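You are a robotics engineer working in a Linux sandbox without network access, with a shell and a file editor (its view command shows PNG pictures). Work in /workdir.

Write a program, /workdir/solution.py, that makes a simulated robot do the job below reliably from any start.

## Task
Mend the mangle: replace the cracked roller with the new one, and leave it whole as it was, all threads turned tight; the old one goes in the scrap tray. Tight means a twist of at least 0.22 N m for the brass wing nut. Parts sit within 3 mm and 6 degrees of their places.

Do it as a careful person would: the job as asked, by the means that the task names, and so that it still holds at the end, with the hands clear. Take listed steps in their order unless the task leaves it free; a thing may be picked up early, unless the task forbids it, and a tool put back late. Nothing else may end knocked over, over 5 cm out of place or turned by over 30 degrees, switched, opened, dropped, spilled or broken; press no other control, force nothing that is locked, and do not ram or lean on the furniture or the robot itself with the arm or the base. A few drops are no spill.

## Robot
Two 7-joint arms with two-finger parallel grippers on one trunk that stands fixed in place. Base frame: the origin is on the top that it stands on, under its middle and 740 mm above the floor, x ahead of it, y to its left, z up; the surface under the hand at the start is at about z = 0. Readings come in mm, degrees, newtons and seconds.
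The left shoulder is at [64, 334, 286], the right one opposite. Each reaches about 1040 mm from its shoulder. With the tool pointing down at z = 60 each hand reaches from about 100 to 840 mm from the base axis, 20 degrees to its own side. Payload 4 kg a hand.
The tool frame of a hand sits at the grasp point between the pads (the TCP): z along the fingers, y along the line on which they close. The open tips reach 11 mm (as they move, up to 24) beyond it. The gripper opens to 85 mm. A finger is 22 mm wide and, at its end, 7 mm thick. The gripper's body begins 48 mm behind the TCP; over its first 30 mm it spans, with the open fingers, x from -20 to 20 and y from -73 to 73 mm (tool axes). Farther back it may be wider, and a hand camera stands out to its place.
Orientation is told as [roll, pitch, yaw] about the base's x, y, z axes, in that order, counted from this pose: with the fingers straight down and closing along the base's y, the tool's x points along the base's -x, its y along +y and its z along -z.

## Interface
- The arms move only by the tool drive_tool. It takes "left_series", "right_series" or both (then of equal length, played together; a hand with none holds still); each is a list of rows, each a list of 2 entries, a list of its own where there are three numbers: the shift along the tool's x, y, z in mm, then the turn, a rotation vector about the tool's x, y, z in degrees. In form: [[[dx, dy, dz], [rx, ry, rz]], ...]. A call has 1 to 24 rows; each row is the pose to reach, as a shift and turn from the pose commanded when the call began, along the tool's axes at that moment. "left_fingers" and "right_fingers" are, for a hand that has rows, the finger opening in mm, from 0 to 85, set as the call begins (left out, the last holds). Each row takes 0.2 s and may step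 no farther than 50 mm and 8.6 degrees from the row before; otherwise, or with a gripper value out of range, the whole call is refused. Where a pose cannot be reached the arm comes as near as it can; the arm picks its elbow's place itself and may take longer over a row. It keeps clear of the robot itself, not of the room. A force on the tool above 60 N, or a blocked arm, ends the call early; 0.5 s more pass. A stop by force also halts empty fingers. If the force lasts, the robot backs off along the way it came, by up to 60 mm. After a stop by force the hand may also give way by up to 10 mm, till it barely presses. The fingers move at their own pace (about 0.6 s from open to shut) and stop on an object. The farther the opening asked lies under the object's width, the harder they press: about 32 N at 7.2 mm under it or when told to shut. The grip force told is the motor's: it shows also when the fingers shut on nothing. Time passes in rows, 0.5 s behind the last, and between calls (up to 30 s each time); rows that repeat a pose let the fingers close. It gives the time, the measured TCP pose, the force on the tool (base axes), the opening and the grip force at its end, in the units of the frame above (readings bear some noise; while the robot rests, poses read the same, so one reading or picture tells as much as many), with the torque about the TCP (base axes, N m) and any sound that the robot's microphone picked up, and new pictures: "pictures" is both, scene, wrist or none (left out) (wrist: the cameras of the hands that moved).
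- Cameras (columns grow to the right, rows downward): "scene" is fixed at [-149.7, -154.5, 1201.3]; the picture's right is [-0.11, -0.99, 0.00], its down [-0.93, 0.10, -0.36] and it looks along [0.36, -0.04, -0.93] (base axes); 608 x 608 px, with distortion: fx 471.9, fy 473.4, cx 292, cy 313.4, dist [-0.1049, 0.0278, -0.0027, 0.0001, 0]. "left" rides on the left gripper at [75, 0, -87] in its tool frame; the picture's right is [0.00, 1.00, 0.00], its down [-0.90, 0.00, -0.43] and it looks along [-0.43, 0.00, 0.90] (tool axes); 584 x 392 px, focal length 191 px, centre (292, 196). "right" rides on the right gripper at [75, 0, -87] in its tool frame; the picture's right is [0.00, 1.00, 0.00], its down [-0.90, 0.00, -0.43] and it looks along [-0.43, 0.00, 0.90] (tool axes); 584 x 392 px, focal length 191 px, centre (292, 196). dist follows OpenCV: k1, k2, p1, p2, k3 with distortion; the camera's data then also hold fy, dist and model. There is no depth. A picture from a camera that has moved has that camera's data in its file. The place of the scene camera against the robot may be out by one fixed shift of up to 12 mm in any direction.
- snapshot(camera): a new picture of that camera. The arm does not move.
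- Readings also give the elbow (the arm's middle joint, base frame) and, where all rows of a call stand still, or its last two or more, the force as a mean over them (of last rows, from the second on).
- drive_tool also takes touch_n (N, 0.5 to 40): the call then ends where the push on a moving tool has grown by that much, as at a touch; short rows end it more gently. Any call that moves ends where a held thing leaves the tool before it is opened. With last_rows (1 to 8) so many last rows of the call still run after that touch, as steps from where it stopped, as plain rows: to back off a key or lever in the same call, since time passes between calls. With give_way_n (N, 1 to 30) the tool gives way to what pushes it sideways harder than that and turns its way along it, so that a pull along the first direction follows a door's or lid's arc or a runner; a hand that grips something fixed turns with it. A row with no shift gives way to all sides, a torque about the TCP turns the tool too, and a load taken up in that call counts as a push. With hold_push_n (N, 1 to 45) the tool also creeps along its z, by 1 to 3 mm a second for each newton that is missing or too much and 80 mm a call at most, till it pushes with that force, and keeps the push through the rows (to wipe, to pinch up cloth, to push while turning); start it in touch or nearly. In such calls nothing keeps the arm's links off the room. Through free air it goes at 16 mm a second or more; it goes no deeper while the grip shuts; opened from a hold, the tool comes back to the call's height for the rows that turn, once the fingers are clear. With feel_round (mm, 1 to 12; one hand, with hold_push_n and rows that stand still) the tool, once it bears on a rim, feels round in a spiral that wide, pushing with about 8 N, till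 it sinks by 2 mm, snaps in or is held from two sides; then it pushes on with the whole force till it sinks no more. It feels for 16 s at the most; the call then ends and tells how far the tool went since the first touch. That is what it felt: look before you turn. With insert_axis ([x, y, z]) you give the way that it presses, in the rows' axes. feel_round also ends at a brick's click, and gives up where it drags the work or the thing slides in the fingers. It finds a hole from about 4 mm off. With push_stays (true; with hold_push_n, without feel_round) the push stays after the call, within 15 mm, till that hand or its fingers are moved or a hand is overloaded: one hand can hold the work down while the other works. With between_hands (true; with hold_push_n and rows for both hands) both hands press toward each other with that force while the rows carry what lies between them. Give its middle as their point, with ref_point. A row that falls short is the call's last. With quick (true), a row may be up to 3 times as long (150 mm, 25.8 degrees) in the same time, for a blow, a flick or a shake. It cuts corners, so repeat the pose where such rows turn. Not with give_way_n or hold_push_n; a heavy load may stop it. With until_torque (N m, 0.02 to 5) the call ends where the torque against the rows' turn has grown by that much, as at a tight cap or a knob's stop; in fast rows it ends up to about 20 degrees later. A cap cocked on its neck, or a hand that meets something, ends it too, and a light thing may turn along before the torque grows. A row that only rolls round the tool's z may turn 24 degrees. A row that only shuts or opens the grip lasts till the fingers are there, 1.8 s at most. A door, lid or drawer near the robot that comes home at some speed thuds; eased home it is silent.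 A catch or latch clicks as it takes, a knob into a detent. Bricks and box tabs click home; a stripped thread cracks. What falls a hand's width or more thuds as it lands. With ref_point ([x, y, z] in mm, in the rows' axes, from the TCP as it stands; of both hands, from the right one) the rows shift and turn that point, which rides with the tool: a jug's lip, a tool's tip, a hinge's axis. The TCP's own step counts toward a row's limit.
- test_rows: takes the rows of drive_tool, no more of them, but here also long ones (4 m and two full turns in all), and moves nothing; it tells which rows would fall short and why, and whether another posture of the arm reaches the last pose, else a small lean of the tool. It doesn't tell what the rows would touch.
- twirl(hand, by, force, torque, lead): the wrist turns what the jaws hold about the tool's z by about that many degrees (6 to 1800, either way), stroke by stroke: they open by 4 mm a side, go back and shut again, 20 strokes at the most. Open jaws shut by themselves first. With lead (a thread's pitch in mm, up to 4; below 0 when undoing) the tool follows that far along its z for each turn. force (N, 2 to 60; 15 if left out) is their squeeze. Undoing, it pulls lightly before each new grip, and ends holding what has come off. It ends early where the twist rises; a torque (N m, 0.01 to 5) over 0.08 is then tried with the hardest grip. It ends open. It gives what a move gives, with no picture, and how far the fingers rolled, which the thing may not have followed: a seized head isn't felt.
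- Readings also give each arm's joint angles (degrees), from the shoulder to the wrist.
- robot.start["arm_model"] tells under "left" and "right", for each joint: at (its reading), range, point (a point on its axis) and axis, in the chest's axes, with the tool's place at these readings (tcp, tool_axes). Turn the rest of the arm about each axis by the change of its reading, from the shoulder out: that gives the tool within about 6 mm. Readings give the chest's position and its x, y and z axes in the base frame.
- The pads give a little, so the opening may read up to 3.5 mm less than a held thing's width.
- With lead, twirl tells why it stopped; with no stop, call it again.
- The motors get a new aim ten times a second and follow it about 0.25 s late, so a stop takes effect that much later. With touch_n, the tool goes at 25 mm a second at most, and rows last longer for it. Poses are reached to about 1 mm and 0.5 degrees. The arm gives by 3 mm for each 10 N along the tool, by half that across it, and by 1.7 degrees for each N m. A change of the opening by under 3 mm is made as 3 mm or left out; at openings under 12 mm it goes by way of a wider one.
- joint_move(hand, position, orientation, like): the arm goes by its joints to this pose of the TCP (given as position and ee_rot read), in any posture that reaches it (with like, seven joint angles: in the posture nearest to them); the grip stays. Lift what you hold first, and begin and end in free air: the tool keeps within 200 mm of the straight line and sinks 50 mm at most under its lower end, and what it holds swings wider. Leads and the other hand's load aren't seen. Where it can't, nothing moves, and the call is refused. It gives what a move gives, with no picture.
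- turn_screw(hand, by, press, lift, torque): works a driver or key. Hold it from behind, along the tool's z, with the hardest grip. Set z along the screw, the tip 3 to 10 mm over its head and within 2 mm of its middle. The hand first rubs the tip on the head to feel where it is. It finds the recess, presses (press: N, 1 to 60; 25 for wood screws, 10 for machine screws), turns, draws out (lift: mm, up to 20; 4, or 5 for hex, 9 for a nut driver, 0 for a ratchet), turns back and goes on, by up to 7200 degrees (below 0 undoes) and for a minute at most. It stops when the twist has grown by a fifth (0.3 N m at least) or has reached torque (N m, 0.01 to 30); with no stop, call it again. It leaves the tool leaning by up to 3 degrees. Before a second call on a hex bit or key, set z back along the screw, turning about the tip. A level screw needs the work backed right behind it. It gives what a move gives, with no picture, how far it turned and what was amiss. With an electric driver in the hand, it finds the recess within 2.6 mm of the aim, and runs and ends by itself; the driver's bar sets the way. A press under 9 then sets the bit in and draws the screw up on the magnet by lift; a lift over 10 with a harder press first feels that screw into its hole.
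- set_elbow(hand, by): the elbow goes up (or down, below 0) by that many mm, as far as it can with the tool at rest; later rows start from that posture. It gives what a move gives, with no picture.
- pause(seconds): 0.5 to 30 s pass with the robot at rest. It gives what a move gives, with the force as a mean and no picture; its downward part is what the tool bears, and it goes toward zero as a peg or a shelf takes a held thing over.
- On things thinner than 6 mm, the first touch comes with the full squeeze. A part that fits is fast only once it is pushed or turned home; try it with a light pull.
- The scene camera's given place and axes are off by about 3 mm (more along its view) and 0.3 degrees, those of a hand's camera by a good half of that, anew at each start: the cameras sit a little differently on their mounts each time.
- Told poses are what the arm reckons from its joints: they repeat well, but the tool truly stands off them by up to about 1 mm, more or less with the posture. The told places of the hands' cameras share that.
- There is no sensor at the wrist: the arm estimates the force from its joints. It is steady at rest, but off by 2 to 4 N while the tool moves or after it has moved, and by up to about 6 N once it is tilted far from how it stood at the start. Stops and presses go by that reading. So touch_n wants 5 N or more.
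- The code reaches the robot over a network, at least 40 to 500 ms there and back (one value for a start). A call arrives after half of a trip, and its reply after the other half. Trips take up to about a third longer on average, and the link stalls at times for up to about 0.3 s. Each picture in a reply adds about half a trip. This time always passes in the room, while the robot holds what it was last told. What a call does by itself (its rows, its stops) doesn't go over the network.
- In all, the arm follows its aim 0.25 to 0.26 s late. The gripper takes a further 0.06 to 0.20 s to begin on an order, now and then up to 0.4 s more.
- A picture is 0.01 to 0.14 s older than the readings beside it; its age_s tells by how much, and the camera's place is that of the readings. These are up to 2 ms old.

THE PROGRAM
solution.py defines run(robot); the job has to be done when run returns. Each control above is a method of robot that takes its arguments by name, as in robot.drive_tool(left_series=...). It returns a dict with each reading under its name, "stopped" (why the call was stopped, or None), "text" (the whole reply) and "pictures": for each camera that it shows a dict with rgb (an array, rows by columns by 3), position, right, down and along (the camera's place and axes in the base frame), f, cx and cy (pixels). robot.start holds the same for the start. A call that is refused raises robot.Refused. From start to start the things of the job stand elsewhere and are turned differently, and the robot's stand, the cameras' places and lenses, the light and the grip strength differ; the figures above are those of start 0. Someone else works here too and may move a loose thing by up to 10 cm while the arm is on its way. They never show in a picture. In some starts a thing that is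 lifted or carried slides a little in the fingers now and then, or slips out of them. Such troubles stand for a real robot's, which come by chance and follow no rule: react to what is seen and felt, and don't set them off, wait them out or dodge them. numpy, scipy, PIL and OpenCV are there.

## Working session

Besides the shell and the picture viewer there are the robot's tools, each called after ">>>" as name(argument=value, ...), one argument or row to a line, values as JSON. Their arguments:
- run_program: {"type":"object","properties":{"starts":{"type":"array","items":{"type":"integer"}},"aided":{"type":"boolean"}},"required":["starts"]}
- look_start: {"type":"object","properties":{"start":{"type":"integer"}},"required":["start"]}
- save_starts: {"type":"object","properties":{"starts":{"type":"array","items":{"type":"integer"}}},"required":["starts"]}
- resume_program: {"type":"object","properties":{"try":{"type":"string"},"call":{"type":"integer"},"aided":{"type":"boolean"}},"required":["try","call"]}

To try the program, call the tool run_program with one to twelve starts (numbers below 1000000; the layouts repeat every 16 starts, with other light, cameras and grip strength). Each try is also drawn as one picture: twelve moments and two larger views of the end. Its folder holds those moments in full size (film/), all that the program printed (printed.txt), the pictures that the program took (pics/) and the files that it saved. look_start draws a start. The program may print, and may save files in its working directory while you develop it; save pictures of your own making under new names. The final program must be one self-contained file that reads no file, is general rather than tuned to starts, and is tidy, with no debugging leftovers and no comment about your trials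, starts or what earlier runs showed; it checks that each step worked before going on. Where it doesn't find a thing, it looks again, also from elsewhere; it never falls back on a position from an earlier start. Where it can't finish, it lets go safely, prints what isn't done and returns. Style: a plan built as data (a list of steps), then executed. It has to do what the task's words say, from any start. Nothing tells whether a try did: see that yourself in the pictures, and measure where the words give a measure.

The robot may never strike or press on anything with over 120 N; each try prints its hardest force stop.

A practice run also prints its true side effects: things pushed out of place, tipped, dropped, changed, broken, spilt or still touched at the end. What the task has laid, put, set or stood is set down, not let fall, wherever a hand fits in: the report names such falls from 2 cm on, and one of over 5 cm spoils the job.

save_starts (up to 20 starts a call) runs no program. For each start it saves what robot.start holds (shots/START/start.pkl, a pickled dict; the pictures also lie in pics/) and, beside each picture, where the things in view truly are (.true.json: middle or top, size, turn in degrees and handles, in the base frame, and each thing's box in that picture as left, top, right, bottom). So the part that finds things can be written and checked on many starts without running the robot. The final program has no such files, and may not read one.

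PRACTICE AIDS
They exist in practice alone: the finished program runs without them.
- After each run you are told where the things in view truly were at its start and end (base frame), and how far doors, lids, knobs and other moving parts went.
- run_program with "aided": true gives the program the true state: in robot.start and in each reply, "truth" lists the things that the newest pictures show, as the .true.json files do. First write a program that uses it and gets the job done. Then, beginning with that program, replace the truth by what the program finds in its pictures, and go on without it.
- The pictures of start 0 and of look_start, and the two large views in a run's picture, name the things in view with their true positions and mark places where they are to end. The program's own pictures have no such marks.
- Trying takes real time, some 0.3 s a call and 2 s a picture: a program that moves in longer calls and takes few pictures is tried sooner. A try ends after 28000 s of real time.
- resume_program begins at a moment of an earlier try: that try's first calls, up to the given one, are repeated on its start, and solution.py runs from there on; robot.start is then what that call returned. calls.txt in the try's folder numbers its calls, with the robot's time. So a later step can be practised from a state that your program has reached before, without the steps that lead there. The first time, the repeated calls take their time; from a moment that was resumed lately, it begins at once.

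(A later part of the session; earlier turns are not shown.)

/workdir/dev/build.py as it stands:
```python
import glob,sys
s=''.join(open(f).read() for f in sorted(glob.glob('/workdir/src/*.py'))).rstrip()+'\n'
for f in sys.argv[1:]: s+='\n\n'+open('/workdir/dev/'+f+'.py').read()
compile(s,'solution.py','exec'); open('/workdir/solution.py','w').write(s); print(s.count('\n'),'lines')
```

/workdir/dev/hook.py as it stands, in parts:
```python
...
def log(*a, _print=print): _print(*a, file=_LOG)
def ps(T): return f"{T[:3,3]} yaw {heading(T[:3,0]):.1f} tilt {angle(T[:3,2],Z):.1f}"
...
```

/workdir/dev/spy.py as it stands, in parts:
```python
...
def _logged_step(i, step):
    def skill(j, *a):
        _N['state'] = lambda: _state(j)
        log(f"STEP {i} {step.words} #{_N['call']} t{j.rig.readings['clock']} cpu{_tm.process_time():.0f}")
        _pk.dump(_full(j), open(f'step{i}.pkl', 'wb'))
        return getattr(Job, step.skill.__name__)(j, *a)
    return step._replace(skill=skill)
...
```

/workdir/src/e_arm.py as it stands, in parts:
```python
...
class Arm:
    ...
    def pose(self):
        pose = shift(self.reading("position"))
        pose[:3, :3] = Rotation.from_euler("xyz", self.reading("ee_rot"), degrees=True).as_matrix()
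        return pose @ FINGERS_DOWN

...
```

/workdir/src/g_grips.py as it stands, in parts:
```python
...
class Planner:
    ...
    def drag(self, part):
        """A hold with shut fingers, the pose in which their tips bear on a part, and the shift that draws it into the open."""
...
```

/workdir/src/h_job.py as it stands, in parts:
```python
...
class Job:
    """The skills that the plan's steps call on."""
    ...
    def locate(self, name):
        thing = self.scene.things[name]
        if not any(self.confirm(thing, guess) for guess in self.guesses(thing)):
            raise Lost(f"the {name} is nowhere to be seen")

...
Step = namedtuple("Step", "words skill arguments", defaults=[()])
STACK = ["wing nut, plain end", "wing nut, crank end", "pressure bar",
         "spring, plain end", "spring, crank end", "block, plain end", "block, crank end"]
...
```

```bash
cd /workdir; cat src/d_things.py; cat dev/rep.py dev/mkres.py dev/spy.py dev/hook.py dev/stress.py
```

```text
# ---------------------------------------------------------------- the kinds of things

Grip = namedtuple("Grip", "centre axis width depths ahead cost slope", defaults=[0, 0, 0.45])
Grip.__doc__ = """Where the pads close on a thing, along which of its axes, and how wide it is there.

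The fingertips go between the two `depths` past the centre, and `ahead` of it toward the camera.
The axis may rise by `slope` at the most."""


@dataclass(eq=False)
class Kind:
    """What one sort of thing looks like and how it can be handled.

    `rests` are the ways it can lie, upright first; from the leans in `settling` it drops into one of them.
    `twins` are the turns that leave it the same, as does any turn about `round_about`.
    """
    shape: Shape
    colour: str
    probes: np.ndarray
    search_yaws: range
    rests: list
    twins: list
    grips: list = field(default_factory=list)
    round_about: np.ndarray = None
    settling: list = field(default_factory=list)

    @property
    def small(self):
        return self.shape.radius < 50

    def lying(self, rotation):
        """The pose, so turned, in which it rests on the ground with its middle over the origin."""
        middle = apply(rotation, self.shape.centre)
        return shift(-middle[0], -middle[1], -apply(rotation, self.shape.corners)[:, 2].min()) @ rotation

    def like(self, pose, other):
        """Of the poses that look the same as this one, the one nearest to the other."""
        pose = max((pose @ twin for twin in self.twins), key=lambda twin: (twin * other)[:3, :3].sum())
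        if self.round_about is None:
            return pose
        rotation = turn(swing(other[:3, :3] @ self.round_about, pose[:3, :3] @ self.round_about))
        return shift(pose[:3, 3]) @ rotation @ shift(-other[:3, 3]) @ other

    def squared(self, pose):
        """The same pose, with a round thing that lies on its side rolled so that its y is level."""
        if self.round_about is None or abs(pose[2, :3] @ self.round_about) > 0.9:
            return pose
        level = unit(np.cross(Z, pose[:3, :3] @ self.round_about))
        return turned_in_place(pose, turn(swing(pose[:3, 1], level if level @ pose[:3, 1] > 0 else -level)))


def spun(axis, step, whole=360):
    return [turn(axis, degrees) for degrees in range(0, whole, step)]


def combined(firsts, seconds):
    return [first @ second for first in firsts for second in seconds]


NUTS = Kind(NUT, "yellow", outline_probes(3, 3, 22, 8), range(1),
            [HERE, turn(X, 90) @ turn(Z, 17), turn(X, 90) @ turn(Z, -17), turn(X, 120)], spun(Z, 180),
            [Grip((0, 0, 5.5), apply(turn(Z, flat), Y), BOSS_WIDTH, (1, 3.2)) for flat in (22.5, -22.5)]
            + [Grip((0, 0, 12), apply(turn(Z, sag), X), WING_SPAN, (depth, 11), 0, cost, 0.04)
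               for sag in range(-24, 25, 4) for depth, cost in ((6.8, 5), (4.5, 9))]
            + [Grip((0, 0, 9), Z, 18, (4, 9), 0, 8)],
            settling=[turn(axis, lean) for axis in (X, -X, Y, -Y) for lean in (15, 30, 85)])
SPRINGS = Kind(SPRING, "black", outline_probes(4, 4, 22, 13), range(1),
               [HERE, turn(Y, 90), turn(Y, -90)], combined(spun(X, 180), spun(Z, 30)),
               [Grip((0, 0, 0), side[:3, 1], 21, (0, 5)) for side in spun(Z, 30, 180)]
               + [Grip((0, 0, 0), Z, 30, (4, 8), 0, 6)] + [Grip((0, 0, z), Y, 21, (3, 6), 0, 5) for z in (9, -9)], Z)
BLOCKS = Kind(BLOCK, "yellow", outline_probes(7, 7, 32, 15), range(1),
              spun(X, 90) + [turn(Y, 90), turn(Y, -90)], [HERE],
              [Grip((-9, 0, 11), Y, 32, (1, 6)), Grip((-9, 0, 11), Y, 32, (-2, -0.5), 0, 0.1),
               Grip((-10.7, 0, 11), X, 49, (0, 6), 0, 2), Grip((-11, 0, 11), Z, 22, (0, 6), 0, 2)]
              + [Grip((x, 0, 11), axis, width, (0, 6), 0, 7) for x in (-30, 8) for axis, width in ((Y, 32), (Z, 22))])
BARS = Kind(BAR, "yellow", outline_probes(145, 6, 28, 12), range(0, 180, 5),
            spun(X, 90, 180), combined(spun(X, 180), spun(Z, 180)),
            [Grip((0, 0, 0), Y, 34, (1, 4.5), ahead, cost) for ahead, cost in ((45, 0), (0, 2), (85, 3))]
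            + [Grip((0, 0, 0), Z, 16, (-8, -6))], settling=[turn(X, 50), turn(X, -50)])
NEW_ROLLERS = Kind(ROLLER, "white", outline_probes(85, 10, 28, 25), range(0, 180, 6), [HERE], spun(Z, 180),
                   [Grip((0, 0, 0), apply(turn(X, lean), Y), 45, (5, 10), ahead, ((ahead - 4) / 25) ** 2)
                    for lean in range(-36, 37, 12) for ahead in (8, 25, 42, -8, -25, -42)], X)
OLD_ROLLERS = replace(NEW_ROLLERS, colour="yellow")
TRAYS = Kind(TRAY, "red", outline_probes(135, 35, 35, 14), range(0, 180, 10), [HERE], spun(Z, 180))
RESTS = Kind(ROLLER_REST, "yellow", outline_probes(60, 55, 30, 5), range(0, 180, 10), [HERE], spun(Z, 180))


@dataclass(eq=False)
class Thing:
    """A loose thing: where it belongs in the mangle's frame, where it is thought to be, and whether it has fallen."""
    name: str
    kind: Kind
    seat: np.ndarray = None
    pose: np.ndarray = None
    astray: bool = False

    def at(self, pose):
        return Body(self.kind.shape, pose, self.kind.colour)


# ---------------------------------------------------------------- recognising things

Sighting = namedtuple("Sighting", "quality pose")
CONVINCING, PLAIN = 0.33, 0.6


def sight(kind, pose, views, others, free, doubt, axes=HERE):
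    """Fit a thing to the pictures; the quality counts both its edges and its colour."""
    fitted = fit([Body(kind.shape, HERE, kind.colour)], pose, views, others, free, doubt, axes)
    core, coloured = apply(fitted.pose, kind.shape.core), []
    for view in views:
        coloured += list(view.shows(kind.colour, core)[view.sees(core, others) & ~view.glares(core)].clip(0, 1))
    return Sighting(fitted.support * ramp((sum(coloured) + 0.5) / (len(coloured) + 1), 0.15, 0.65), fitted.pose)


def best_first(sightings):
    return sorted(sightings, key=lambda sighting: -sighting.quality)


def best_of(sightings):
    return best_first([*sightings, Sighting(0.0, None)])[0]


def sharpen(kind, pose, views, others):
    """The closest fit from a rough pose; a thing is taken to stand higher, or to lean, only if that is plainly better."""
    best = sight(kind, pose, views, others, SLIDING, 4)
    for free in (LEVEL, FREE) if kind.grips else ():
        freer = sight(kind, sight(kind, best.pose, views, others, free, 7).pose, views, others, free, 3)
        moved = norm(apply(kind.like(freer.pose, best.pose) - best.pose, kind.shape.corners)).max()
        if freer.quality > best.quality + (0.05 if moved > 5 else 0.15):
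            best = freer
    return best._replace(quality=best.quality * credible(kind.shape, best.pose, views, others))


def credible(shape, pose, views, others):
    """From 0 to 1: a thing cannot lie inside something else, nor be recognised where it is hidden."""
    core, solid = apply(pose, shape.core), [body for body in others if body.shape is not STUD]
    buried = np.mean(np.minimum(distance(solid, core), core[:, 2]) < -2)
    shown = np.mean([first_hit(solid, view.eye, unit(core - view.eye)) > norm(core - view.eye) for view in views])
    return ramp(buried, 0.6, 0.1) * ramp(shown, 0.15, 0.5)


def right_way_round(pose, guess, views, others):
    """Of the four poses in which a block has the same outline, the one that best explains its bore and groove."""
    def evidence(flipped):
        fitted = fit([Body(BLOCK, HERE, BLOCKS.colour)], flipped, views, others, SLIDING, 1)
        return (fitted.support - 0.25) * fitted.edges + 1.5 * (apart(flipped, guess)[1] < 45)

    flips = combined(spun(X, 180), spun(Z, 180))
    return max((pose @ shift(BLOCK.centre) @ flip @ shift(-BLOCK.centre) for flip in flips), key=evidence)


def recognise(kind, spot, views, others):
    """Try each way in which a thing may lie at a spot; the answer is the likeliest few."""
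    rests = combined(spun(Z, 30), kind.rests) if kind.small else kind.rests
    return best_first(sight(kind, spot @ kind.lying(rest), views, others, SLIDING, 8 if kind.small else 10)
                      for rest in rests)[:5]


import random as _rnd
class Upright(Aside):
    def poses(self): return [(c, p) for c, p in Aside.poses(self) if p[2, 2] > 0.99]
    def reached(self): return Aside.reached(self) and self.part.pose[2, 2] > 0.9
def _topple(j, name):
    part = j.scene.things[name]
    stop, hold, pose = j.planner.route(Aside(j.scene, part), j.arm); j.take(hold, pose); a = hold.arm
    T = shift(460, 150, _rnd.uniform(60, 75)) @ shift(-a.aim[:3, 3]) @ a.aim
    T = turned_in_place(T, turn(Z, wrap(2 * (_rnd.uniform(-25, 25) - heading((T @ hold.inside)[:3, 0]))) / 2))
    j.travel(a, T); x = (T @ hold.inside)[:3, 0]
    R = max((turned_in_place(T, turn(x, s * _rnd.uniform(42, 52))) for s in (1, -1)), key=lambda p: j.planner.gap(p, 15, None, j.planner.obstacles(a, part), 0) - 100 * np.isinf(a.strain(p)))
    a.run(straight(a.aim, R, 10), touch_n=15); a.fingers(40); log('DROP', name, 'at', R[:3, 3]); a.fingers(0); j.let_go()
def _safe(j, name):
    try: _topple(j, name)
    except Setback as e: log('!! topple', e); j.let_go()
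Job._topple = _safe
def print(*a):
    log('PRINT', *a)
    if not str(a[0]).startswith('Trying'): _sys.stdout.write(' '.join(map(str, a))[:110] + "\n")
_n = "wing nut, plain end"
PLAN = [_logged_step(30 + i, Step("topple", _topple, [_n]) if i % 2 else Step("right", Job.bring, [_n, Upright])) for i in range(17)]

"""python dev/mkres.py RUN STEP LAST [PIC|-] [extra dev modules]: builds solution.py to be resumed at that step (or picture)."""
import sys,pickle,base64,zlib,subprocess,re
run,step,last=sys.argv[1],int(sys.argv[2]),int(sys.argv[3])
d=pickle.load(open(f'/workdir/runs/{run}/step{step}.pkl','rb'))
if len(sys.argv)>4 and sys.argv[4]!='-':
    p=pickle.load(open(f'/workdir/runs/{run}/{sys.argv[4]}.pkl','rb')); d.update(p['state']); d['arm']=p['side']
    d['call']=int(re.search(r'#(\d+) PIC '+sys.argv[4],open(f'/workdir/runs/{run}/log.txt').read())[1])
b=base64.b64encode(zlib.compress(pickle.dumps(d))).decode()
open('/workdir/dev/res.py','w').write(f'''import base64, zlib
_D = _pk.loads(zlib.decompress(base64.b64decode("{b}")))
_wrap(Job, '__init__', lambda r, c, j, robot: _restore(j, _D))
PLAN = PLAN[{step}:{last+1}]
''')
subprocess.run(['python','/workdir/dev/build.py','hook','spy','res',*sys.argv[5:]]); print('resume at call',d['call'])
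def _wrap(cls, name, after=None, before=None):
    f = getattr(cls, name)
    def wrapped(*a, **k):
        c = before(*a, **k) if before else None
        try: r = f(*a, **k)
        except Exception as e:
            if name in ('take', 'put', 'locate'): log(f'!! {name}: {type(e).__name__} {e}')
            raise
        if after: after(r, c, *a, **k)
        return r
    setattr(cls, name, wrapped)
def _true(thing):
    key = {'new roller': 'new roller', 'cracked roller': 'cracked', 'scrap tray': 'scrap', 'roller rest': 'rest'}.get(thing.name, thing.name.split(',')[0])
    c = apply(thing.pose, thing.kind.shape.centre)
    L = [t for t in _N.get('truth') or [] if key in t['name'] and 'goal' not in t['name']]
    if not L: return ''
    t = min(L, key=lambda t: norm(t.get('centre', t.get('top')) - c))
    return f"TRUE err {c - t.get('centre', t.get('top'))} yaw {t.get('yaw')} tilt {t.get('tilt')}"
_Q = []
_sharpen = sharpen
def sharpen(*a):
    r = _sharpen(*a); _Q.append(round(float(r.quality), 2)); return r
_S = []
_sight = sight
def sight(*a):
    r = _sight(*a); _S.append(round(float(r.quality), 2)); return r
_wrap(Scene, 'identify', lambda r, c, s, t, g, v: log(f'ID {t.name} {r} q{_Q[0]} max{max(_Q)} n{len(_Q)} {ps(t.pose)} {_true(t)}'), lambda *a: _Q.clear())
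_wrap(Scene, 'mangle_by_studs', lambda r, c, s, *a: log(f'STUDS {(r - s.mangle)[:2, 3]}'))
_wrap(Turning, 'off', lambda r, c, t: log(f'OFF {t.nut} strokes {len(t.idle_torques) // 2 + 1}'))
_wrap(Turning, 'tighten', lambda r, c, t: log(f'TIGHT {r} {t.nut} T{t.torque} idle{np.mean(t.idle_torques[-6:]):.2f} w{t.arm.opening} strokes {len(t.idle_torques) // 2 + 1}'))
_wrap(Job, 'check_hold', lambda r, c, j, v: log(f'HOLD q{_S[0]} slid{max(_S[1:])} d{(j.hold.inside - c)[:3, 3]} r{rotation_vector(j.hold.inside @ inverse(c))} {_true(j.hold.part)}'), lambda j, v: (_S.clear(), j.hold.inside)[1])
_wrap(Arm, 'lower', lambda r, c, a, p: log(f'LOWER high {r:.1f} off {(a.pose - p)[:2, 3]}'))
_wrap(Planner, 'drag', lambda r, c, p, t: log(f'DRAG {t.name}', r and (r[0].arm.side, r[0].arm.polar(r[1]), r[2])))
_wrap(Job, 'take', None, lambda j, h, p: log(f'TAKE {h.part.name} {h.arm.side} w{h.width} {p[:3, 3]} polar {h.arm.polar(p)} #{_N["call"]}'))
_wrap(Job, 'put', None, lambda j, p: log(f'PUT {p.part.name} {type(p).__name__} #{_N["call"]}'))
_wrap(Job, 'locate')
def _state(j):
    S = j.scene
    return dict(mangle=S.mangle, poses={n: t.pose for n, t in S.things.items()}, hold=j.hold and (j.hold.arm.side, j.hold.part.name, j.hold.inside, j.hold.width, j.hold.opening))
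def _full(j):
    S = j.scene
    return dict(_state(j), clutter=[(None if b.shape is LEAFLET_STAND else b.shape.corners, b.pose, b.colour) for b in S.clutter], walls=S.walls, bare=S.bare, top=S.top,
                eyes=[a.eye for a in j.rig.arms], parked=[[b.pose for b in a.parked] for a in j.rig.arms], arm=j.arm and j.arm.side, call=_N['call'])
def _restore(j, d):
    S = j.scene; S.mangle, S.walls, S.bare, S.top = d['mangle'], d['walls'], d['bare'], d['top']
    for n, p in d['poses'].items(): S.things[n].pose = p
    S.clutter = [Body(LEAFLET_STAND if c is None else Shape([c]), p, col) for c, p, col in d['clutter']]
    for a, e, P in zip(j.rig.arms, d['eyes'], d['parked']):
        a.eye = e; a.parked = [b._replace(pose=p) for b, p in zip(a.parked, P)]
        if a.side == d['arm']: j.arm = a
    _N['call'] = d['call']
def _logged_step(i, step):
    def skill(j, *a):
        _N['state'] = lambda: _state(j)
        log(f"STEP {i} {step.words} #{_N['call']} t{j.rig.readings['clock']} cpu{_tm.process_time():.0f}")
        _pk.dump(_full(j), open(f'step{i}.pkl', 'wb'))
        return getattr(Job, step.skill.__name__)(j, *a)
    return step._replace(skill=skill)
PLAN = [_logged_step(i, s) for i, s in enumerate(PLAN)]
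_run = run
def run(robot):
    try: _run(robot)
    except Exception:
        import traceback; log('!! CRASH', traceback.format_exc()); print('CRASH, see log')
# ---- development hooks (not part of the final program)
import pickle as _pk, time as _tm, sys as _sys
np.set_printoptions(precision=1, suppress=True, linewidth=220)
_LOG = open('log.txt', 'w', buffering=1); _N = {'call': 0, 'pic': 0}
def log(*a, _print=print): _print(*a, file=_LOG)
def ps(T): return f"{T[:3,3]} yaw {heading(T[:3,0]):.1f} tilt {angle(T[:3,2],Z):.1f}"
def _who():
    f = _sys._getframe(2); L = []
    while f and len(L) < 3:
        if f.f_code.co_name not in ('drive', 'follow', 'run', 'move', '<listcomp>', '<genexpr>', 'wrapped'): L.append(f.f_code.co_name)
        f = f.f_back
    return '<'.join(L)
_call = Rig.call
def _logged(self, control, **k):
    r = _call(self, control, **k); _N['call'] += 1; _N['rig'] = self
    side = k.get('hand') or k.get('camera') or ('left' if 'left_series' in k else 'right')
    if control == 'snapshot':
        _N['pic'] += 1
        p = dict(r['pictures'][side]); p['truth'] = r.get('truth'); _N['truth'] = r.get('truth')
        p['rgb'] = cv2.imencode('.png', np.asarray(p['rgb'], np.uint8))[1]
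        p['readings'] = {a: b for a, b in self.readings.items() if a not in ('pictures', 'truth', 'text')}; p['side'] = side
        p['eyes'] = {a.side: a.eye for a in self.arms}
        if 'state' in _N: p['state'] = _N['state']()
        _pk.dump(p, open(f"v{_N['pic']:03d}.pkl", 'wb')); log(f"  #{_N['call']} PIC v{_N['pic']:03d} {side} {_who()}")
    elif control == 'test_rows': log(f"  #{_N['call']} test {side} {_who()}", r['text'][:400].replace('\n', ' | '))
    else:
        g = lambda n: r[f'{side}_{n}']
        snd = [l for l in r['text'].split('\n') if not l.startswith(('left', 'right', 'chest', 'clock')) and l.strip()]
        log(f"  #{_N['call']} {control[:5]} {side[0]} {_who()} n{len(k.get(side+'_series',[]))} t{r['clock']} p{g('position')} r{g('ee_rot')} F{g('wrist_force')} Tz{g('ft_torque')[2]} w{g('grip_width')} g{g('grasp_force')} q{[round(a) for a in g('joint angles')]} ez{g('elbow')[2]:.0f}".replace(', ', ','), ' | '.join(snd)[:170])
    return r
Rig.call = _logged
# ---- practice only: lets parts fall on purpose, to exercise the recovery
import random as _rnd
_R = {'n': 0}
def print(*a):
    log('PRINT', *a)
    if not str(a[0]).startswith('Trying'): _sys.stdout.write(' '.join(map(str, a))[:110] + f" drops {_R['n']}\n")
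_cross = Job.cross
def _dropping(j, arm, goal, opening=None):
    rng = _R.setdefault('rng', _rnd.Random(int(_tm.time() * 1000)))
    h = j.hold
    if h and h.firm and _R.get('last') is not h and _R['n'] < 5:
        _R['last'] = h
        if rng.random() < 0.25:
            up, across, down = j.planner.way(arm, goal, arm.opening, h)
            way = up + across; k = rng.randrange(min(len(way), 30)); _R['n'] += 1
            arm.run(way[:k]); arm.run(way[k:k + 3], fingers=h.width + 10)
            log(f'DROP {h.part.name} at {way[k][:3, 3]}'); arm.fingers(0)
            raise Setback('dropped')
    return _cross(j, arm, goal, opening)
Job.cross = _dropping
```

```bash
cd /workdir; python dev/build.py hook spy; (time timeout 500 python dev/mock.py 0 2>&1 | tail -5) 2>&1 & (timeout 550 python dev/mock.py 3 0.03 2>&1 | tail -12); wait
```

```text
1958 lines
The mangle is mended.
524 calls 1123 s

real	0m35.081s
user	0m34.577s
sys	0m0.120s
Trying again with the spring, crank end: left the tool
Trying again with the block, crank end: left the tool
Trying again with the new roller: left the tool
Trying again with the new roller: left the tool
Trying again with the wing nut, crank end: left the tool
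The mangle is mended.
583 calls 1258 s
```

```bash
cd /workdir; cat src/a_geometry.py src/b_models.py src/c_vision.py
```

```text
"""Mend the mangle: take it apart, exchange the cracked roller and build it up again.

Every part is a small solid model. Its pose is found by fitting the model's edges to the hand
cameras' pictures, and each grip is chosen by testing the hand's model against everything known.
Lengths are in mm, angles in degrees, and poses are 4 x 4 matrices in the base frame.
"""
import contextlib
import functools
import itertools
from collections import namedtuple
from dataclasses import dataclass, field, replace

import cv2
import numpy as np
from scipy import ndimage
from scipy.spatial import ConvexHull
from scipy.spatial.transform import Rotation

cv2.setNumThreads(1)

# ---------------------------------------------------------------- poses

X, Y, Z = np.eye(3)
HERE = np.eye(4)


def shift(*offset):
    pose = np.eye(4)
    pose[:3, 3] = np.ravel(offset)
    return pose


def turn(axis, degrees=1.0):
    pose = np.eye(4)
    pose[:3, :3] = cv2.Rodrigues(np.radians(degrees) * np.asarray(axis, float))[0]
    return pose


def turned_in_place(pose, rotation):
    return shift(pose[:3, 3]) @ rotation @ shift(-pose[:3, 3]) @ pose


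def from_axes(y_axis, z_axis, origin):
    pose = shift(origin)
    pose[:3, :3] = np.column_stack([np.cross(y_axis, z_axis), y_axis, z_axis])
    return pose


def inverse(pose):
    return np.linalg.inv(pose)


def apply(pose, points):
    return np.asarray(points) @ pose[:3, :3].T + pose[:3, 3]


def norm(vectors):
    return np.linalg.norm(vectors, axis=-1)


def unit(vectors):
    return vectors / np.maximum(norm(vectors), 1e-9)[..., None]


def angle(a, b):
    return np.degrees(np.arccos(np.clip(unit(a) @ unit(b), -1, 1)))


def swing(a, b):
    """The rotation vector of the shortest turn from one direction to another."""
    axis = np.cross(a, b)
    if norm(axis) < 1e-6:
        axis = np.cross(a, X if abs(a[0]) < 0.9 else Y)
    return unit(axis) * angle(a, b)


def heading(vector):
    return np.degrees(np.arctan2(vector[1], vector[0]))


def wrap(degrees):
    return (degrees + 180) % 360 - 180


def rotation_vector(pose):
    return Rotation.from_matrix(pose[:3, :3]).as_rotvec(degrees=True)


def apart(a, b):
    """The distance and the angle between two poses."""
    return norm(a[:3, 3] - b[:3, 3]), norm(rotation_vector(inverse(a) @ b))


def ramp(values, zero, one):
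    return np.clip((values - zero) / (one - zero), 0, 1)


def grid(*ranges):
    return np.stack(np.meshgrid(*ranges, indexing="ij"), -1)


# ---------------------------------------------------------------- solid models

def box(xs, ys, zs):
    return np.array(list(itertools.product(xs, ys, zs)), float)


def circle(centre, axis, radius, sides):
    spokes = np.linspace(0, 2 * np.pi, sides, endpoint=False)
    flat = radius * np.column_stack([np.cos(spokes), np.sin(spokes), 0 * spokes])
    return apply(shift(centre) @ turn(swing(Z, np.asarray(axis, float))), flat)


def rod(start, end, radius, sides=24):
    axis = np.subtract(end, start)
    return np.vstack([circle(start, axis, radius, sides), circle(end, axis, radius, sides)])


def rim(centre, normal, radius):
    """The mouth of a hole, as a line drawn on a face."""
    points = circle(centre, normal, radius * 1.01, 20)
    return np.vstack([points, points[:1]]), normal


class Shape:
    """A union of convex solids, each given by its corners, with lines drawn on its faces."""

    def __init__(self, solids, lines=(), spacing=8.0):
        self.hulls = [ConvexHull(corners) for corners in solids]
        self.lines, self.spacing = lines, spacing
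        self.corners = np.vstack(solids)
        self.core = np.vstack([share * solid + (1 - share) * solid.mean(0) for solid in solids for share in (0.55, 0.75)])
        self.planes = [np.unique(hull.equations.round(5) + 0.0, axis=0) for hull in self.hulls]
        self.lows = np.array([corners.min(0) for corners in solids])
        self.highs = np.array([corners.max(0) for corners in solids])
        self.centre = (self.corners.min(0) + self.corners.max(0)) / 2
        self.radius = norm(self.corners - self.centre).max()

    def edges(self):
        """Points on the edges: place, direction, and the normals of the two faces that meet there."""
        pieces = [(a, b, normal, normal) for line, normal in self.lines for a, b in zip(line, line[1:])]
        for hull in self.hulls:
            for face, neighbours in enumerate(hull.neighbors):
                for opposite, other in enumerate(neighbours):
                    normals = hull.equations[[face, other], :3]
                    if other > face and normals[0] @ normals[1] < 0.9999:
                        pieces.append((*hull.points[np.delete(hull.simplices[face], opposite)], *normals))
        samples = []
        for a, b, first, second in pieces:
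            along = np.subtract(b, a, dtype=float)
            count = max(1, round(norm(along) / self.spacing))
            samples += [(a + along * (i + 0.5) / count, unit(along), first, second) for i in range(count)]
        samples = np.array(samples)
        outside = samples[:, 0] + 0.3 * unit(samples[:, 2] + samples[:, 3])
        return samples[self.distance(outside) > 0].transpose(1, 0, 2)

    def skin(self):
        """Points spread over the whole surface, the corners among them."""
        spread = []
        for hull in self.hulls:
            for a, b, c in hull.points[hull.simplices]:
                steps = np.linspace(0, 1, int(max(norm(b - a), norm(c - a)) / self.spacing) + 2)
                weights = grid(steps, steps).reshape(-1, 2)
                spread.append(a + weights[weights.sum(1) < 1.001] @ [b - a, c - a])
        spread = np.vstack(spread)
        _, thinned = np.unique(np.floor(spread / self.spacing), axis=0, return_index=True)
        return np.vstack([self.corners, spread[thinned]])

    def distance(self, points, far=30.0):
        """How far points lie outside the shape (negative inside), counted up to `far`."""
        least = np.full(len(points), far)
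        for planes, low, high in zip(self.planes, self.lows, self.highs):
            near = np.flatnonzero(((points > low - far) & (points < high + far)).all(1))
            if len(near):
                least[near] = np.minimum(least[near], (points[near] @ planes[:, :3].T + planes[:, 3]).max(1))
        return least

    def first_hit(self, eye, rays):
        """How far each unit ray from the eye runs before it meets the shape."""
        first = np.full(len(rays), np.inf)
        middles = (self.lows + self.highs) / 2 - eye
        beyond = norm(middles) ** 2 - norm(self.highs - self.lows) ** 2 / 4
        aimed = (rays @ middles.T > np.sqrt(np.maximum(beyond, 0))) | (beyond < 0)
        for solid in np.flatnonzero(aimed.any(0)):
            which, planes = np.flatnonzero(aimed[:, solid]), self.planes[solid]
            slope = rays[which] @ planes[:, :3].T + 1e-12
            run = -(planes[:, :3] @ eye + planes[:, 3]) / slope
            enter, leave = np.where(slope < 0, run, 0).max(1), np.where(slope > 0, run, np.inf).min(1)
            first[which] = np.minimum(first[which], np.where(enter < leave, enter, np.inf))
        return first


Body = namedtuple("Body", "shape pose colour", defaults=[None])


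def distance(bodies, points, far=30.0):
    least = np.full(len(points), far)
    middle = points.mean(0)
    spread = norm(points - middle).max() + far
    for shape, pose, _ in bodies:
        if norm(apply(pose, shape.centre) - middle) < spread + shape.radius:
            least = np.minimum(least, shape.distance(apply(inverse(pose), points), far))
    return least


def first_hit(bodies, eye, rays):
    first = np.full(len(rays), np.inf)
    for shape, pose, _ in bodies:
        first = np.minimum(first, shape.first_hit((eye - pose[:3, 3]) @ pose[:3, :3], rays @ pose[:3, :3]))
    return first


# ---------------------------------------------------------------- the robot's body

FINGERS_DOWN = np.diag([-1.0, 1.0, -1.0, 1.0])
CAMERA_IN_TOOL = np.array([75.0, 0.0, -87.4])
UPPER_ARM, FOREARM, WRIST_TO_TCP = 421.0, 314.0, 309.0
PAD_LENGTH = 37.5

OPEN_PADS = Shape([side * np.vstack([box([10.9], (43.7, 49.1), (-26, 11)), box([-10.9], (42.6, 49.1), (-26, 11))])
                   for side in ([1, 1, 1], [1, -1, 1])], spacing=1.5)
ARM_BASE = Shape([rod((0, 0, 0), (0, 0, 235), 48, 12), rod((0, 0, 235), (0, 0, 335), 66, 12)])
ARM_ROOM = Shape([rod((0, 0, 0), (0, 0, 520), 50, 12)])
HAND_ROOM = Shape([rod((0, 0, 70), (0, 0, -380), 130, 12)])
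ARM_LINKS = [Shape([rod((0, 0, -45), (0, 0, length + 45), 58, 8)]) for length in (UPPER_ARM, FOREARM)]
MAST = Shape([rod((0, 0, 0), (0, 0, 75), 48, 12), box((-130, 65), (-34, 34), (70, 130)),
              rod((-25, 0, 128), (-171, 0, 727), 32, 8), rod((-171, 0, 727), (-171, 0, 900), 34, 8),
              box((-200, -75), (-70, 70), (800, 950))])


def fingertip(opening):
    """How far the fingertips reach beyond the TCP."""
    return np.interp(opening, [0, 16, 32, 45, 60, 72, 85], [24.1, 24.1, 23.1, 21.5, 18.6, 15.3, 10.7])


@functools.cache
def hand(opening):
    """The gripper with its camera and the wrist, in the tool frame."""
    tip, gap = fingertip(opening), opening / 2
    knee, knee_z = np.interp(opening, [0, 56], [63, 69]), np.interp(opening, [0, 85], [-64, -88])
    solids = [np.vstack([box((-19, 19), (-30, 30), [-48]), box((-36, 36), (-36, 36), (-80, -135))]),
              rod((0, 0, -135), (0, 0, -265), 46, 12), rod((0, 0, -265), (0, 0, -WRIST_TO_TCP - 45), 60, 12),
              box((40, 82), (-46, 46), (-175, -140)), box((62, 100), (-16, 16), (-125, -95))]
    for side in ([1, 1, 1], [1, -1, 1]):
        joint = box((-14, 14), (gap + 2, gap + 32), [tip - 50])
        solids += [side * box((-11, 11), (gap, gap + 7), (tip - PAD_LENGTH, tip)),
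                   side * box((-8, 8), (gap + 7, gap + 13), (tip - 40, tip - 8)),
                   side * np.vstack([joint, box((-13, 13), (gap + 2, gap + 15), [tip - 37])]),
                   side * np.vstack([joint, box((-19, 19), (8, knee), (knee_z - 7, knee_z))])]
    return Shape(solids, spacing=9.0)


# ---------------------------------------------------------------- the mangle

STUD_X, STUD_TOP = 141.0, 206.0
ROLLER_Z, BLOCK_Z, SPRING_Z, BAR_Z, NUT_Z = 125.5, 126.0, 163.0, 186.0, 194.0
THREAD_START, PITCH = 201.6, 1.25
BOSS_WIDTH, WING_SPAN = 15, 40

FRAME = Shape([box((-165, 165), (-60, 60), (0, 6)), box((105, 155), (-30, 30), (6, 126)),
               box((-155, -105), (-30, 30), (6, 126))], spacing=5.0)
CROSS_BEAM = Shape([box((-105, 105), (-19, 19), (6, 40))])
LOWER_ROLLER = Shape([rod((-99, 0, 80), (99, 0, 80), 22.5, 36)], spacing=5.0)
CRANK = Shape([rod((-155, 0, 80), (-180, 0, 80), 22, 12), box((-182, -165), (-12, 12), (12, 80)),
               rod((-180, 0, 25), (-246, 0, 25), 13, 12)])
STUD = Shape([np.vstack([rod((0, 0, BLOCK_Z), (0, 0, STUD_TOP - 2), 4), circle((0, 0, STUD_TOP), Z, 3, 24)])],
             spacing=3.0)

WING = [(7.5, 1.5), (12, 3), (19, 9.5), (20.3, 15), (18.7, 19.3), (16, 21), (11.6, 19), (7, 11)]
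NUT = Shape([rod((0, 0, 0), (0, 0, 11), 8)]
            + [np.array([(side * x, y, z) for x, z in WING for y in (-1.9, 1.9)]) for side in (1, -1)],
            [rim((0, 0, 11), Z, 4.2), rim((0, 0, 0), -Z, 4.2)], spacing=2.0)
SPRING = Shape([rod((0, 0, -15), (0, 0, 15), 10.5)],
               [rim((0, 0, 15), Z, 5), rim((0, 0, -15), -Z, 5)], spacing=2.5)
BLOCK = Shape([box((-35, 13.6), (-16, 16), (0, 22))],
              [rim((0, 0, 22), Z, 5.5), rim((0, 0, 0), -Z, 5.5),
               ([(-35, -8, 0), (-35, -8, 7), (-35, 8, 7), (-35, 8, 0)], -X),
               ([(-35, -8, 0), (-14, -8, 0), (-14, 8, 0), (-35, 8, 0)], -Z)], spacing=3.0)
BAR = Shape([box((-160, 160), (-17, 17), (-8, 8))],
            [rim((x, 0, 8 * up), up * Z, 5) for x in (STUD_X, -STUD_X) for up in (1, -1)], spacing=4.0)
ROLLER = Shape([rod((-99, 0, 0), (99, 0, 0), 22.5, 36), rod((-124, 0, 0), (124, 0, 0), 5.7)], spacing=4.0)
TRAY = Shape([box((-150, 150), (-50, 50), (0, 4))]
             + [box((-150, 150), (side * 47, side * 50), (0, 28)) for side in (1, -1)]
             + [box((side * 147, side * 150), (-50, 50), (0, 28)) for side in (1, -1)])
ROLLER_REST = Shape([box((-75, 75), (-70, 70), (0, 5))])
PAGE = shift(0, 0, 6) @ turn(X, 60) @ shift(0, 148.5, 0)
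LEAFLET = Shape([apply(PAGE, box((-210, 210), (-148.5, 148.5), (-2, 0)))], spacing=12.0)
LEAFLET_STAND = Shape([np.vstack([apply(PAGE, box((-218, 218), (-156, 156), [8])), box((-218, 218), [200], (0, 10))])])


# ---------------------------------------------------------------- pictures

class View:
    """One picture, its camera, and the parts of the robot that may hide things in it."""

    def __init__(self, picture, robot_bodies, eye):
        self.rgb = np.asarray(picture["rgb"], np.uint8)
        self.axes = np.array([picture["right"], picture["down"], picture["along"]], float)
        self.eye = np.asarray(eye, float)
        self.focal = np.array([picture["f"], picture.get("fy") or picture["f"]], float)
        self.middle = np.array([picture["cx"], picture["cy"]], float) - 0.5
        self.distortion = picture.get("dist")
        self.robot_bodies = robot_bodies
        self.masks = {}

    def project(self, points):
        """The pixels of points, and which of them lie in the picture."""
        local = (points - self.eye) @ self.axes.T
        flat = local[..., :2] / np.maximum(local[..., 2:], 1.0)
        inside = local[..., 2] > 10
        if self.distortion is not None:
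            k1, k2, p1, p2, k3 = self.distortion
            r2 = (flat ** 2).sum(-1, keepdims=True)
            inside &= r2[..., 0] < 1.3
            flat = (flat * (1 + r2 * (k1 + r2 * (k2 + r2 * k3))) + [p2, p1] * (r2 + 2 * flat ** 2)
                    + [p1, p2] * (2 * flat.prod(-1, keepdims=True)))
        pixels = flat * self.focal + self.middle
        size = np.array(self.rgb.shape[1::-1])
        return pixels, inside & ((pixels > 2) & (pixels < size - 3)).all(-1)

    def sees(self, points, bodies):
        """Which points lie in the picture and are hidden neither by the bodies nor by the robot."""
        rays = points - self.eye
        return self.project(points)[1] & (first_hit(bodies + self.robot_bodies, self.eye, unit(rays)) > norm(rays))

    def smooth(self):
        return cv2.GaussianBlur(self.rgb.astype(np.float32), (0, 0), 0.6)

    def tones(self):
        """The logarithm of the colours, counted from the grey of the bench."""
        tones = np.log(self.smooth + 14)
        greys = tones[:len(tones) * 2 // 3:4, ::4].reshape(-1, 3)
        greys = greys[np.argsort(np.ptp(greys, axis=1) + 3 * (greys[:, 1] < 4.1))[:len(greys) // 2]]
        paler = greys[np.ptp(greys, axis=1) < np.ptp(greys[0]) + 0.35]
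        return tones - np.median(paler, axis=0)

    def mask(self, colour):
        """For each pixel, how much it looks like that colour: 0 is not at all, 1 is plainly."""
        if colour not in self.masks:
            self.masks[colour] = COLOURS[colour](*cv2.split(self.tones)).astype(np.float32)
        return self.masks[colour]

    def shows(self, colour, points):
        return sample(self.mask(colour), self.project(points)[0])

    def glares(self, points):
        return sample(self.smooth, self.project(points)[0])[:, 1] > 250


def plain(tone):
    return ramp(cv2.morphologyEx(cv2.blur(tone, (3, 3)), cv2.MORPH_GRADIENT, np.ones((5, 5), np.uint8)), 0.22, 0.14)


def printed(tone):
    """Where pale paper bears many fine dark marks."""
    paper = cv2.morphologyEx(tone, cv2.MORPH_CLOSE, np.ones((11, 11), np.uint8))
    ink = ramp(paper - tone, 0.08, 0.2) * ramp(paper, -0.05, 0.1)
    return ramp(cv2.blur(ink, (21, 21)), 0.06, 0.22)


COLOURS = {
    "yellow": lambda r, g, b: ramp(g - b, 0.15, 0.4) * ramp(r - g, -0.1, 0.02) * ramp(r - g, 0.75, 0.6),
    "green": lambda r, g, b: ramp(g - r, 0.12, 0.35) * ramp(g - b, 0.0, 0.15),
    "red": lambda r, g, b: ramp(r - g, 0.35, 0.6) * ramp((g - b) - 0.3 * (r - g), 0.12, 0.02),
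    "black": lambda r, g, b: ramp(np.maximum(r, g), -0.3, -0.7) * ramp(g - r, 0.3, 0.15) * ramp(r - b, 0.45, 0.25),
    "white": lambda r, g, b: 2.5 * np.maximum((r + g + b) / 3 + 0.2, 0) * ramp(abs(r - b), 0.35, 0.22),
    "printed": lambda r, g, b: printed(b),
    "gaudy": lambda r, g, b: ramp(abs(r - g) + abs(g - b), 0.25, 0.4),
    "bench": lambda r, g, b: ramp(abs(r - g) + abs(g - b), 0.25, 0.15) * ramp(abs(r + 0.2), 0.8, 0.65) * plain(g),
}


def sample(image, pixels):
    flat = pixels.reshape(-1, 1, 2).astype(np.float32)
    values = [cv2.remap(image, flat[i:i + 30000], None, cv2.INTER_LINEAR, borderMode=cv2.BORDER_REPLICATE)
              for i in range(0, len(flat), 30000)]
    return np.concatenate(values or [[]]).reshape(pixels.shape[:-1] + image.shape[2:])


# ---------------------------------------------------------------- fitting a model to pictures

Fit = namedtuple("Fit", "pose support edges")
ACROSS, UNTURNED, SLIDING, LEVEL, FREE = [0, 1], [0, 1, 2], [0, 1, 5], [0, 1, 2, 5], [0, 1, 2, 3, 4, 5]
BETWEEN_PADS = [0, 2, 4]


def visible_edges(view, bodies, others):
    """The bodies' edge points in sight: place, pixel, outward direction there, and whether on the outline."""
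    found = []
    for shape, pose, _ in bodies:
        points, along, first, second = shape.edges @ pose[:3, :3].T
        points = points + pose[:3, 3]
        to_eye = unit(view.eye - points)
        facing = np.array([(first * to_eye).sum(1), (second * to_eye).sum(1)])
        bend = (first * second).sum(1)
        outline = (facing.min(0) <= 0) & (facing.max(0) > 0)
        crease = (facing.min(0) > 0.12) & ((bend < 0.75) | (bend > 0.9999))
        found.append(np.column_stack([points, along, unit(first + second), outline])[outline | crease])
    found = np.vstack(found)
    found = found[view.sees(found[:, :3] + 0.4 * found[:, 6:9], bodies + others)]
    points, along, outward = found[:, :3], found[:, 3:6], found[:, 6:9]
    pixels, ahead, outside = view.project(np.stack([points, points + along, points + outward]))[0]
    normals = unit((ahead - pixels)[:, ::-1] * [1, -1])
    normals *= np.where(((outside - pixels) * normals).sum(1) < 0, -1, 1)[:, None]
    return points, pixels, normals, found[:, 9] > 0


def contrast(change):
    """The size of a change of colour, in which hue counts for more than brightness."""
    brightness = change.mean(-1)
    return np.hypot(brightness, 1.5 * norm(change - brightness[..., None]))


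def edge_peaks(view, pixels, normals, outline, colour, reach):
    """The four clearest edges on the line across each model edge: their offsets and strengths."""
    steps = np.arange(-reach - 2, reach + 2.01, 0.5)
    line = pixels[:, None] + steps[:, None] * normals[:, None]
    colours, tones = sample(view.smooth, line), sample(view.tones, line)
    slope = contrast(colours[:, 4:-2] - colours[:, 2:-4])
    before, here, after = slope[:, :-2], slope[:, 1:-1], slope[:, 2:]
    offsets = steps[4:-4] + 0.25 * (after - before) / np.maximum(2 * here - before - after, 1e-6)
    jump = contrast(tones[:, 6:-2] - tones[:, 2:-6]) ** 2
    strength = np.where((here > before) & (here >= after), jump / (jump + 0.15 ** 2), 0)
    if colour:
        mask = sample(view.mask(colour), line)
        strength *= np.where(outline[:, None], 0.6 + 0.4 * np.clip(3 * (mask[:, :-8] - mask[:, 8:]), -1, 1), 0.8)
    best = np.argsort(-strength, axis=1)[:, :4]
    return np.take_along_axis(offsets, best, 1).clip(-99, 99), np.take_along_axis(strength, best, 1)


def fit(bodies, pose, views, others, free, doubt, axes=HERE):
    """Move bodies, given in the frame `pose`, till their edges lie on those in the pictures.

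    `free` lists which of the three shifts and three turns along `axes` may change, and `doubt` is
    about how many mm the pose may be out. Support is the share of the edges that were found.
    """
    size = max(norm(apply(body.pose, body.shape.centre)) + body.shape.radius for body in bodies)
    colour = bodies[0].colour if len(bodies) == 1 else None
    basis = np.kron(np.diag([1, 1.5 / size]), axes[:3, :3])[:, free]
    moved = np.zeros(len(free))
    for blur in (doubt, doubt / 2, doubt / 5, 0):
        placed = [Body(body.shape, pose @ body.pose) for body in bodies]
        rows = []
        for view in views:
            points, pixels, normals, outline = visible_edges(view, placed, others)
            if len(points) < 8:
                continue
            pull = ((view.project(points + np.eye(3)[:, None] * 0.1)[0] - pixels) * normals).sum(2).T / 0.1
            width = np.clip(0.7 * blur * norm(pull), 0.7, 14)
            peaks = edge_peaks(view, pixels, normals, outline, colour, np.ceil(2 * width.max() + 1))
            slopes = np.hstack([pull, np.cross(points - pose[:3, 3], pull)])
            rows.append((slopes @ basis, width, *peaks))
        if not rows:
            return Fit(pose, 0.0, 0)
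        slopes, width, offsets, strength = map(np.concatenate, zip(*rows))
        step = np.zeros(len(free))
        for narrowing in (1, 1, 0.8, 0.65, 0.5, 0.5):
            spread = np.maximum(width * narrowing, 0.7)[:, None]
            match = strength * np.exp(-0.5 * ((offsets - (slopes @ step)[:, None]) / spread) ** 2)
            weights = match * strength / (match.sum(1, keepdims=True) + 0.3) / spread ** 2
            caution = 3 / doubt ** 2
            step = np.linalg.solve(slopes.T * weights.sum(1) @ slopes + caution * np.eye(len(free)),
                                   slopes.T @ (weights * offsets).sum(1) - caution * moved)
        moved += step
        motion = basis @ step
        pose = shift(motion[:3]) @ turned_in_place(pose, turn(np.degrees(motion[3:])))
    return Fit(pose, match.max(1).sum() / (len(match) + 10), len(match) + 10)


# ---------------------------------------------------------------- searching pictures

def outline_probes(half_length, half_width, margin, height):
    """Pairs of points round a rectangle: one that lies inside a thing's outline, and one outside it."""
    pairs = []
    for u, v in itertools.product(np.linspace(-1, 1, 3 + half_length // 35), (-1, 0, 1)):
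        if v or abs(u) == 1:
            inside = np.array([u * half_length, v * half_width, height])
            pairs.append([inside, inside + margin * np.array([int(u), v, 0])])
    return np.array(pairs)


def search(probes, colour, views, others, middle, reach, cell, yaws, count):
    """The level poses near `middle` where the probes best show that colour inside and not outside."""
    border = int(norm(probes[..., :2]).max() / cell) + 1
    spans = [np.arange(-int(half / cell) - border, int(half / cell) + border + 1) * cell for half in reach]
    plane = grid(*spans, [0.0])[:, :, 0] + middle
    alike = [body for body in others if body.colour == colour]
    layers = {}
    for height in np.unique(probes[..., 2]):
        points, layer = (plane + height * Z).reshape(-1, 3), []
        for view in views:
            weight = np.zeros(len(points))
            shown = np.flatnonzero(view.project(points)[1])
            rays = points[shown] - view.eye
            counts = view.sees(points[shown], others) & np.isinf(first_hit(alike, view.eye, unit(rays)))
            weight[shown] = counts * np.minimum(2 * view.focal[0] / norm(rays), 1.5) * unit(rays)[:, 2] ** 2
            layer.append([view.shows(colour, points), weight])
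        layers[height] = np.array(layer, np.float32).transpose(1, 0, 2).reshape(2, len(views), *plane.shape[:2])

    def read(point, yaw):
        row, column = border + np.round(apply(turn(Z, yaw), point)[:2] / cell).astype(int)
        return layers[point[2]][:, :, row:row + len(spans[0]) - 2 * border, column:column + len(spans[1]) - 2 * border]

    scores = []
    for yaw in yaws:
        agreed, asked = 0.0, 0.15 * len(probes)
        for inside, outside in probes:
            (inner, inner_weight), (outer, outer_weight) = read(inside, yaw), read(outside, yaw)
            weight = np.minimum(inner_weight, outer_weight)
            agreed, asked = agreed + (weight * ramp(inner - outer, 0.1, 0.45)).sum(0), asked + weight.sum(0)
        scores.append(cv2.GaussianBlur(agreed / asked, (0, 0), 0.8))
    best, best_yaw = np.max(scores, 0), np.argmax(scores, 0)
    peaks = sorted(zip(*np.nonzero((best == ndimage.maximum_filter(best, 7)) & (best > 0.2))), key=lambda at: -best[at])
    return [(best[at], shift(plane[border:, border:][at]) @ turn(Z, yaws[best_yaw[at]])) for at in peaks[:count]]
```

```bash
cd /workdir; cat > dev/drg.py <<'EOF'
def _drag(j, name):
    part = j.scene.things[name]
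    j.locate(name); before = part.pose.copy()
    try: j.drag(part)
    except Setback as e: log('!! drag', e)
    j.locate(name); log('MOVED', name, (part.pose - before)[:3, 3], ps(part.pose))
Job._drag = _drag
def print(*a):
    log('PRINT', *a)
    if not str(a[0]).startswith('Trying'): _sys.stdout.write(' '.join(map(str, a))[:110] + "\n")
_L = [Step("drag", _drag, [STACK[0]]), Step("off", Job.bring, [STACK[1], Aside])]
for _n in (STACK[2], STACK[3], STACK[5]):
    _L += [Step("off", Job.bring, [_n, Aside]), Step("drag", _drag, [_n])]
PLAN = [_logged_step(30 + i, s) for i, s in enumerate(_L)]
EOF
python dev/mkres.py 022_start27 4 4 - drg
```

```text
1980 lines
resume at call 129
```

>>> resume_program(
  try="022_start27",
  call=129,
  aided=true,
)

```text
start 27: the program ran to its end; ended at 701 s after 269 calls; force stops 0; side effects: none; picture: runs/033_start27/film.png
truly, at the start (base frame, mm): new roller middle [333.0, 287.0, 23.0], turned -93.0 degrees; pressure bar middle [245.0, 150.0, 186.0], turned -90.0 degrees; bearing block middle [245.0, 281.0, 137.0], turned 90.0 degrees; coil spring middle [245.0, 291.0, 163.0], turned -90.0 degrees; bearing block middle [245.0, 19.0, 137.0], turned -90.0 degrees; brass wing nut middle [245.0, 291.0, 204.0], turned -90.0 degrees; brass wing nut middle [245.0, 9.0, 204.0], turned -90.0 degrees; cracked roller middle [245.0, 150.0, 126.0], turned -90.0 degrees; mangle scrap top [170.0, -210.0, 4.0], turned -90.0 degrees; table mangle crank middle [245.0, 117.0, 74.0], turned to 0.0 degrees (shut 0.0, open 360.0); mangle leaflet middle [480.0, 493.0, 133.0], turned -92.0 degrees
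truly, at the end (base frame, mm): new roller middle [333.0, 287.0, 23.0], turned -93.0 degrees; pressure bar middle [411.0, -284.0, 8.0], turned -91.0 degrees; bearing block middle [143.0, 679.0, 11.0], turned -59.0 degrees; coil spring middle [247.0, 663.0, 15.0], turned -28.0 degrees; bearing block middle [245.0, 19.0, 137.0], turned -90.0 degrees; coil spring middle [245.0, 9.0, 163.0], turned -90.0 degrees; brass wing nut middle [411.0, 149.0, 11.0], turned -89.0 degrees; brass wing nut middle [410.0, 9.0, 11.0], turned -120.0 degrees; cracked roller middle [245.0, 150.0, 126.0], turned -90.0 degrees; mangle scrap top [170.0, -210.0, 4.0], turned -90.0 degrees; roller rest middle [205.0, 475.0, 6.0], turned -90.0 degrees; mangle leaflet middle [480.0, 493.0, 133.0], turned -92.0 degrees
truly, parts that move: table mangle crank turns from 0 (shut) to 360 (open) degrees: 0 at the start, 0 to 0 on the way, 0 at the end
The mangle is mended.
```

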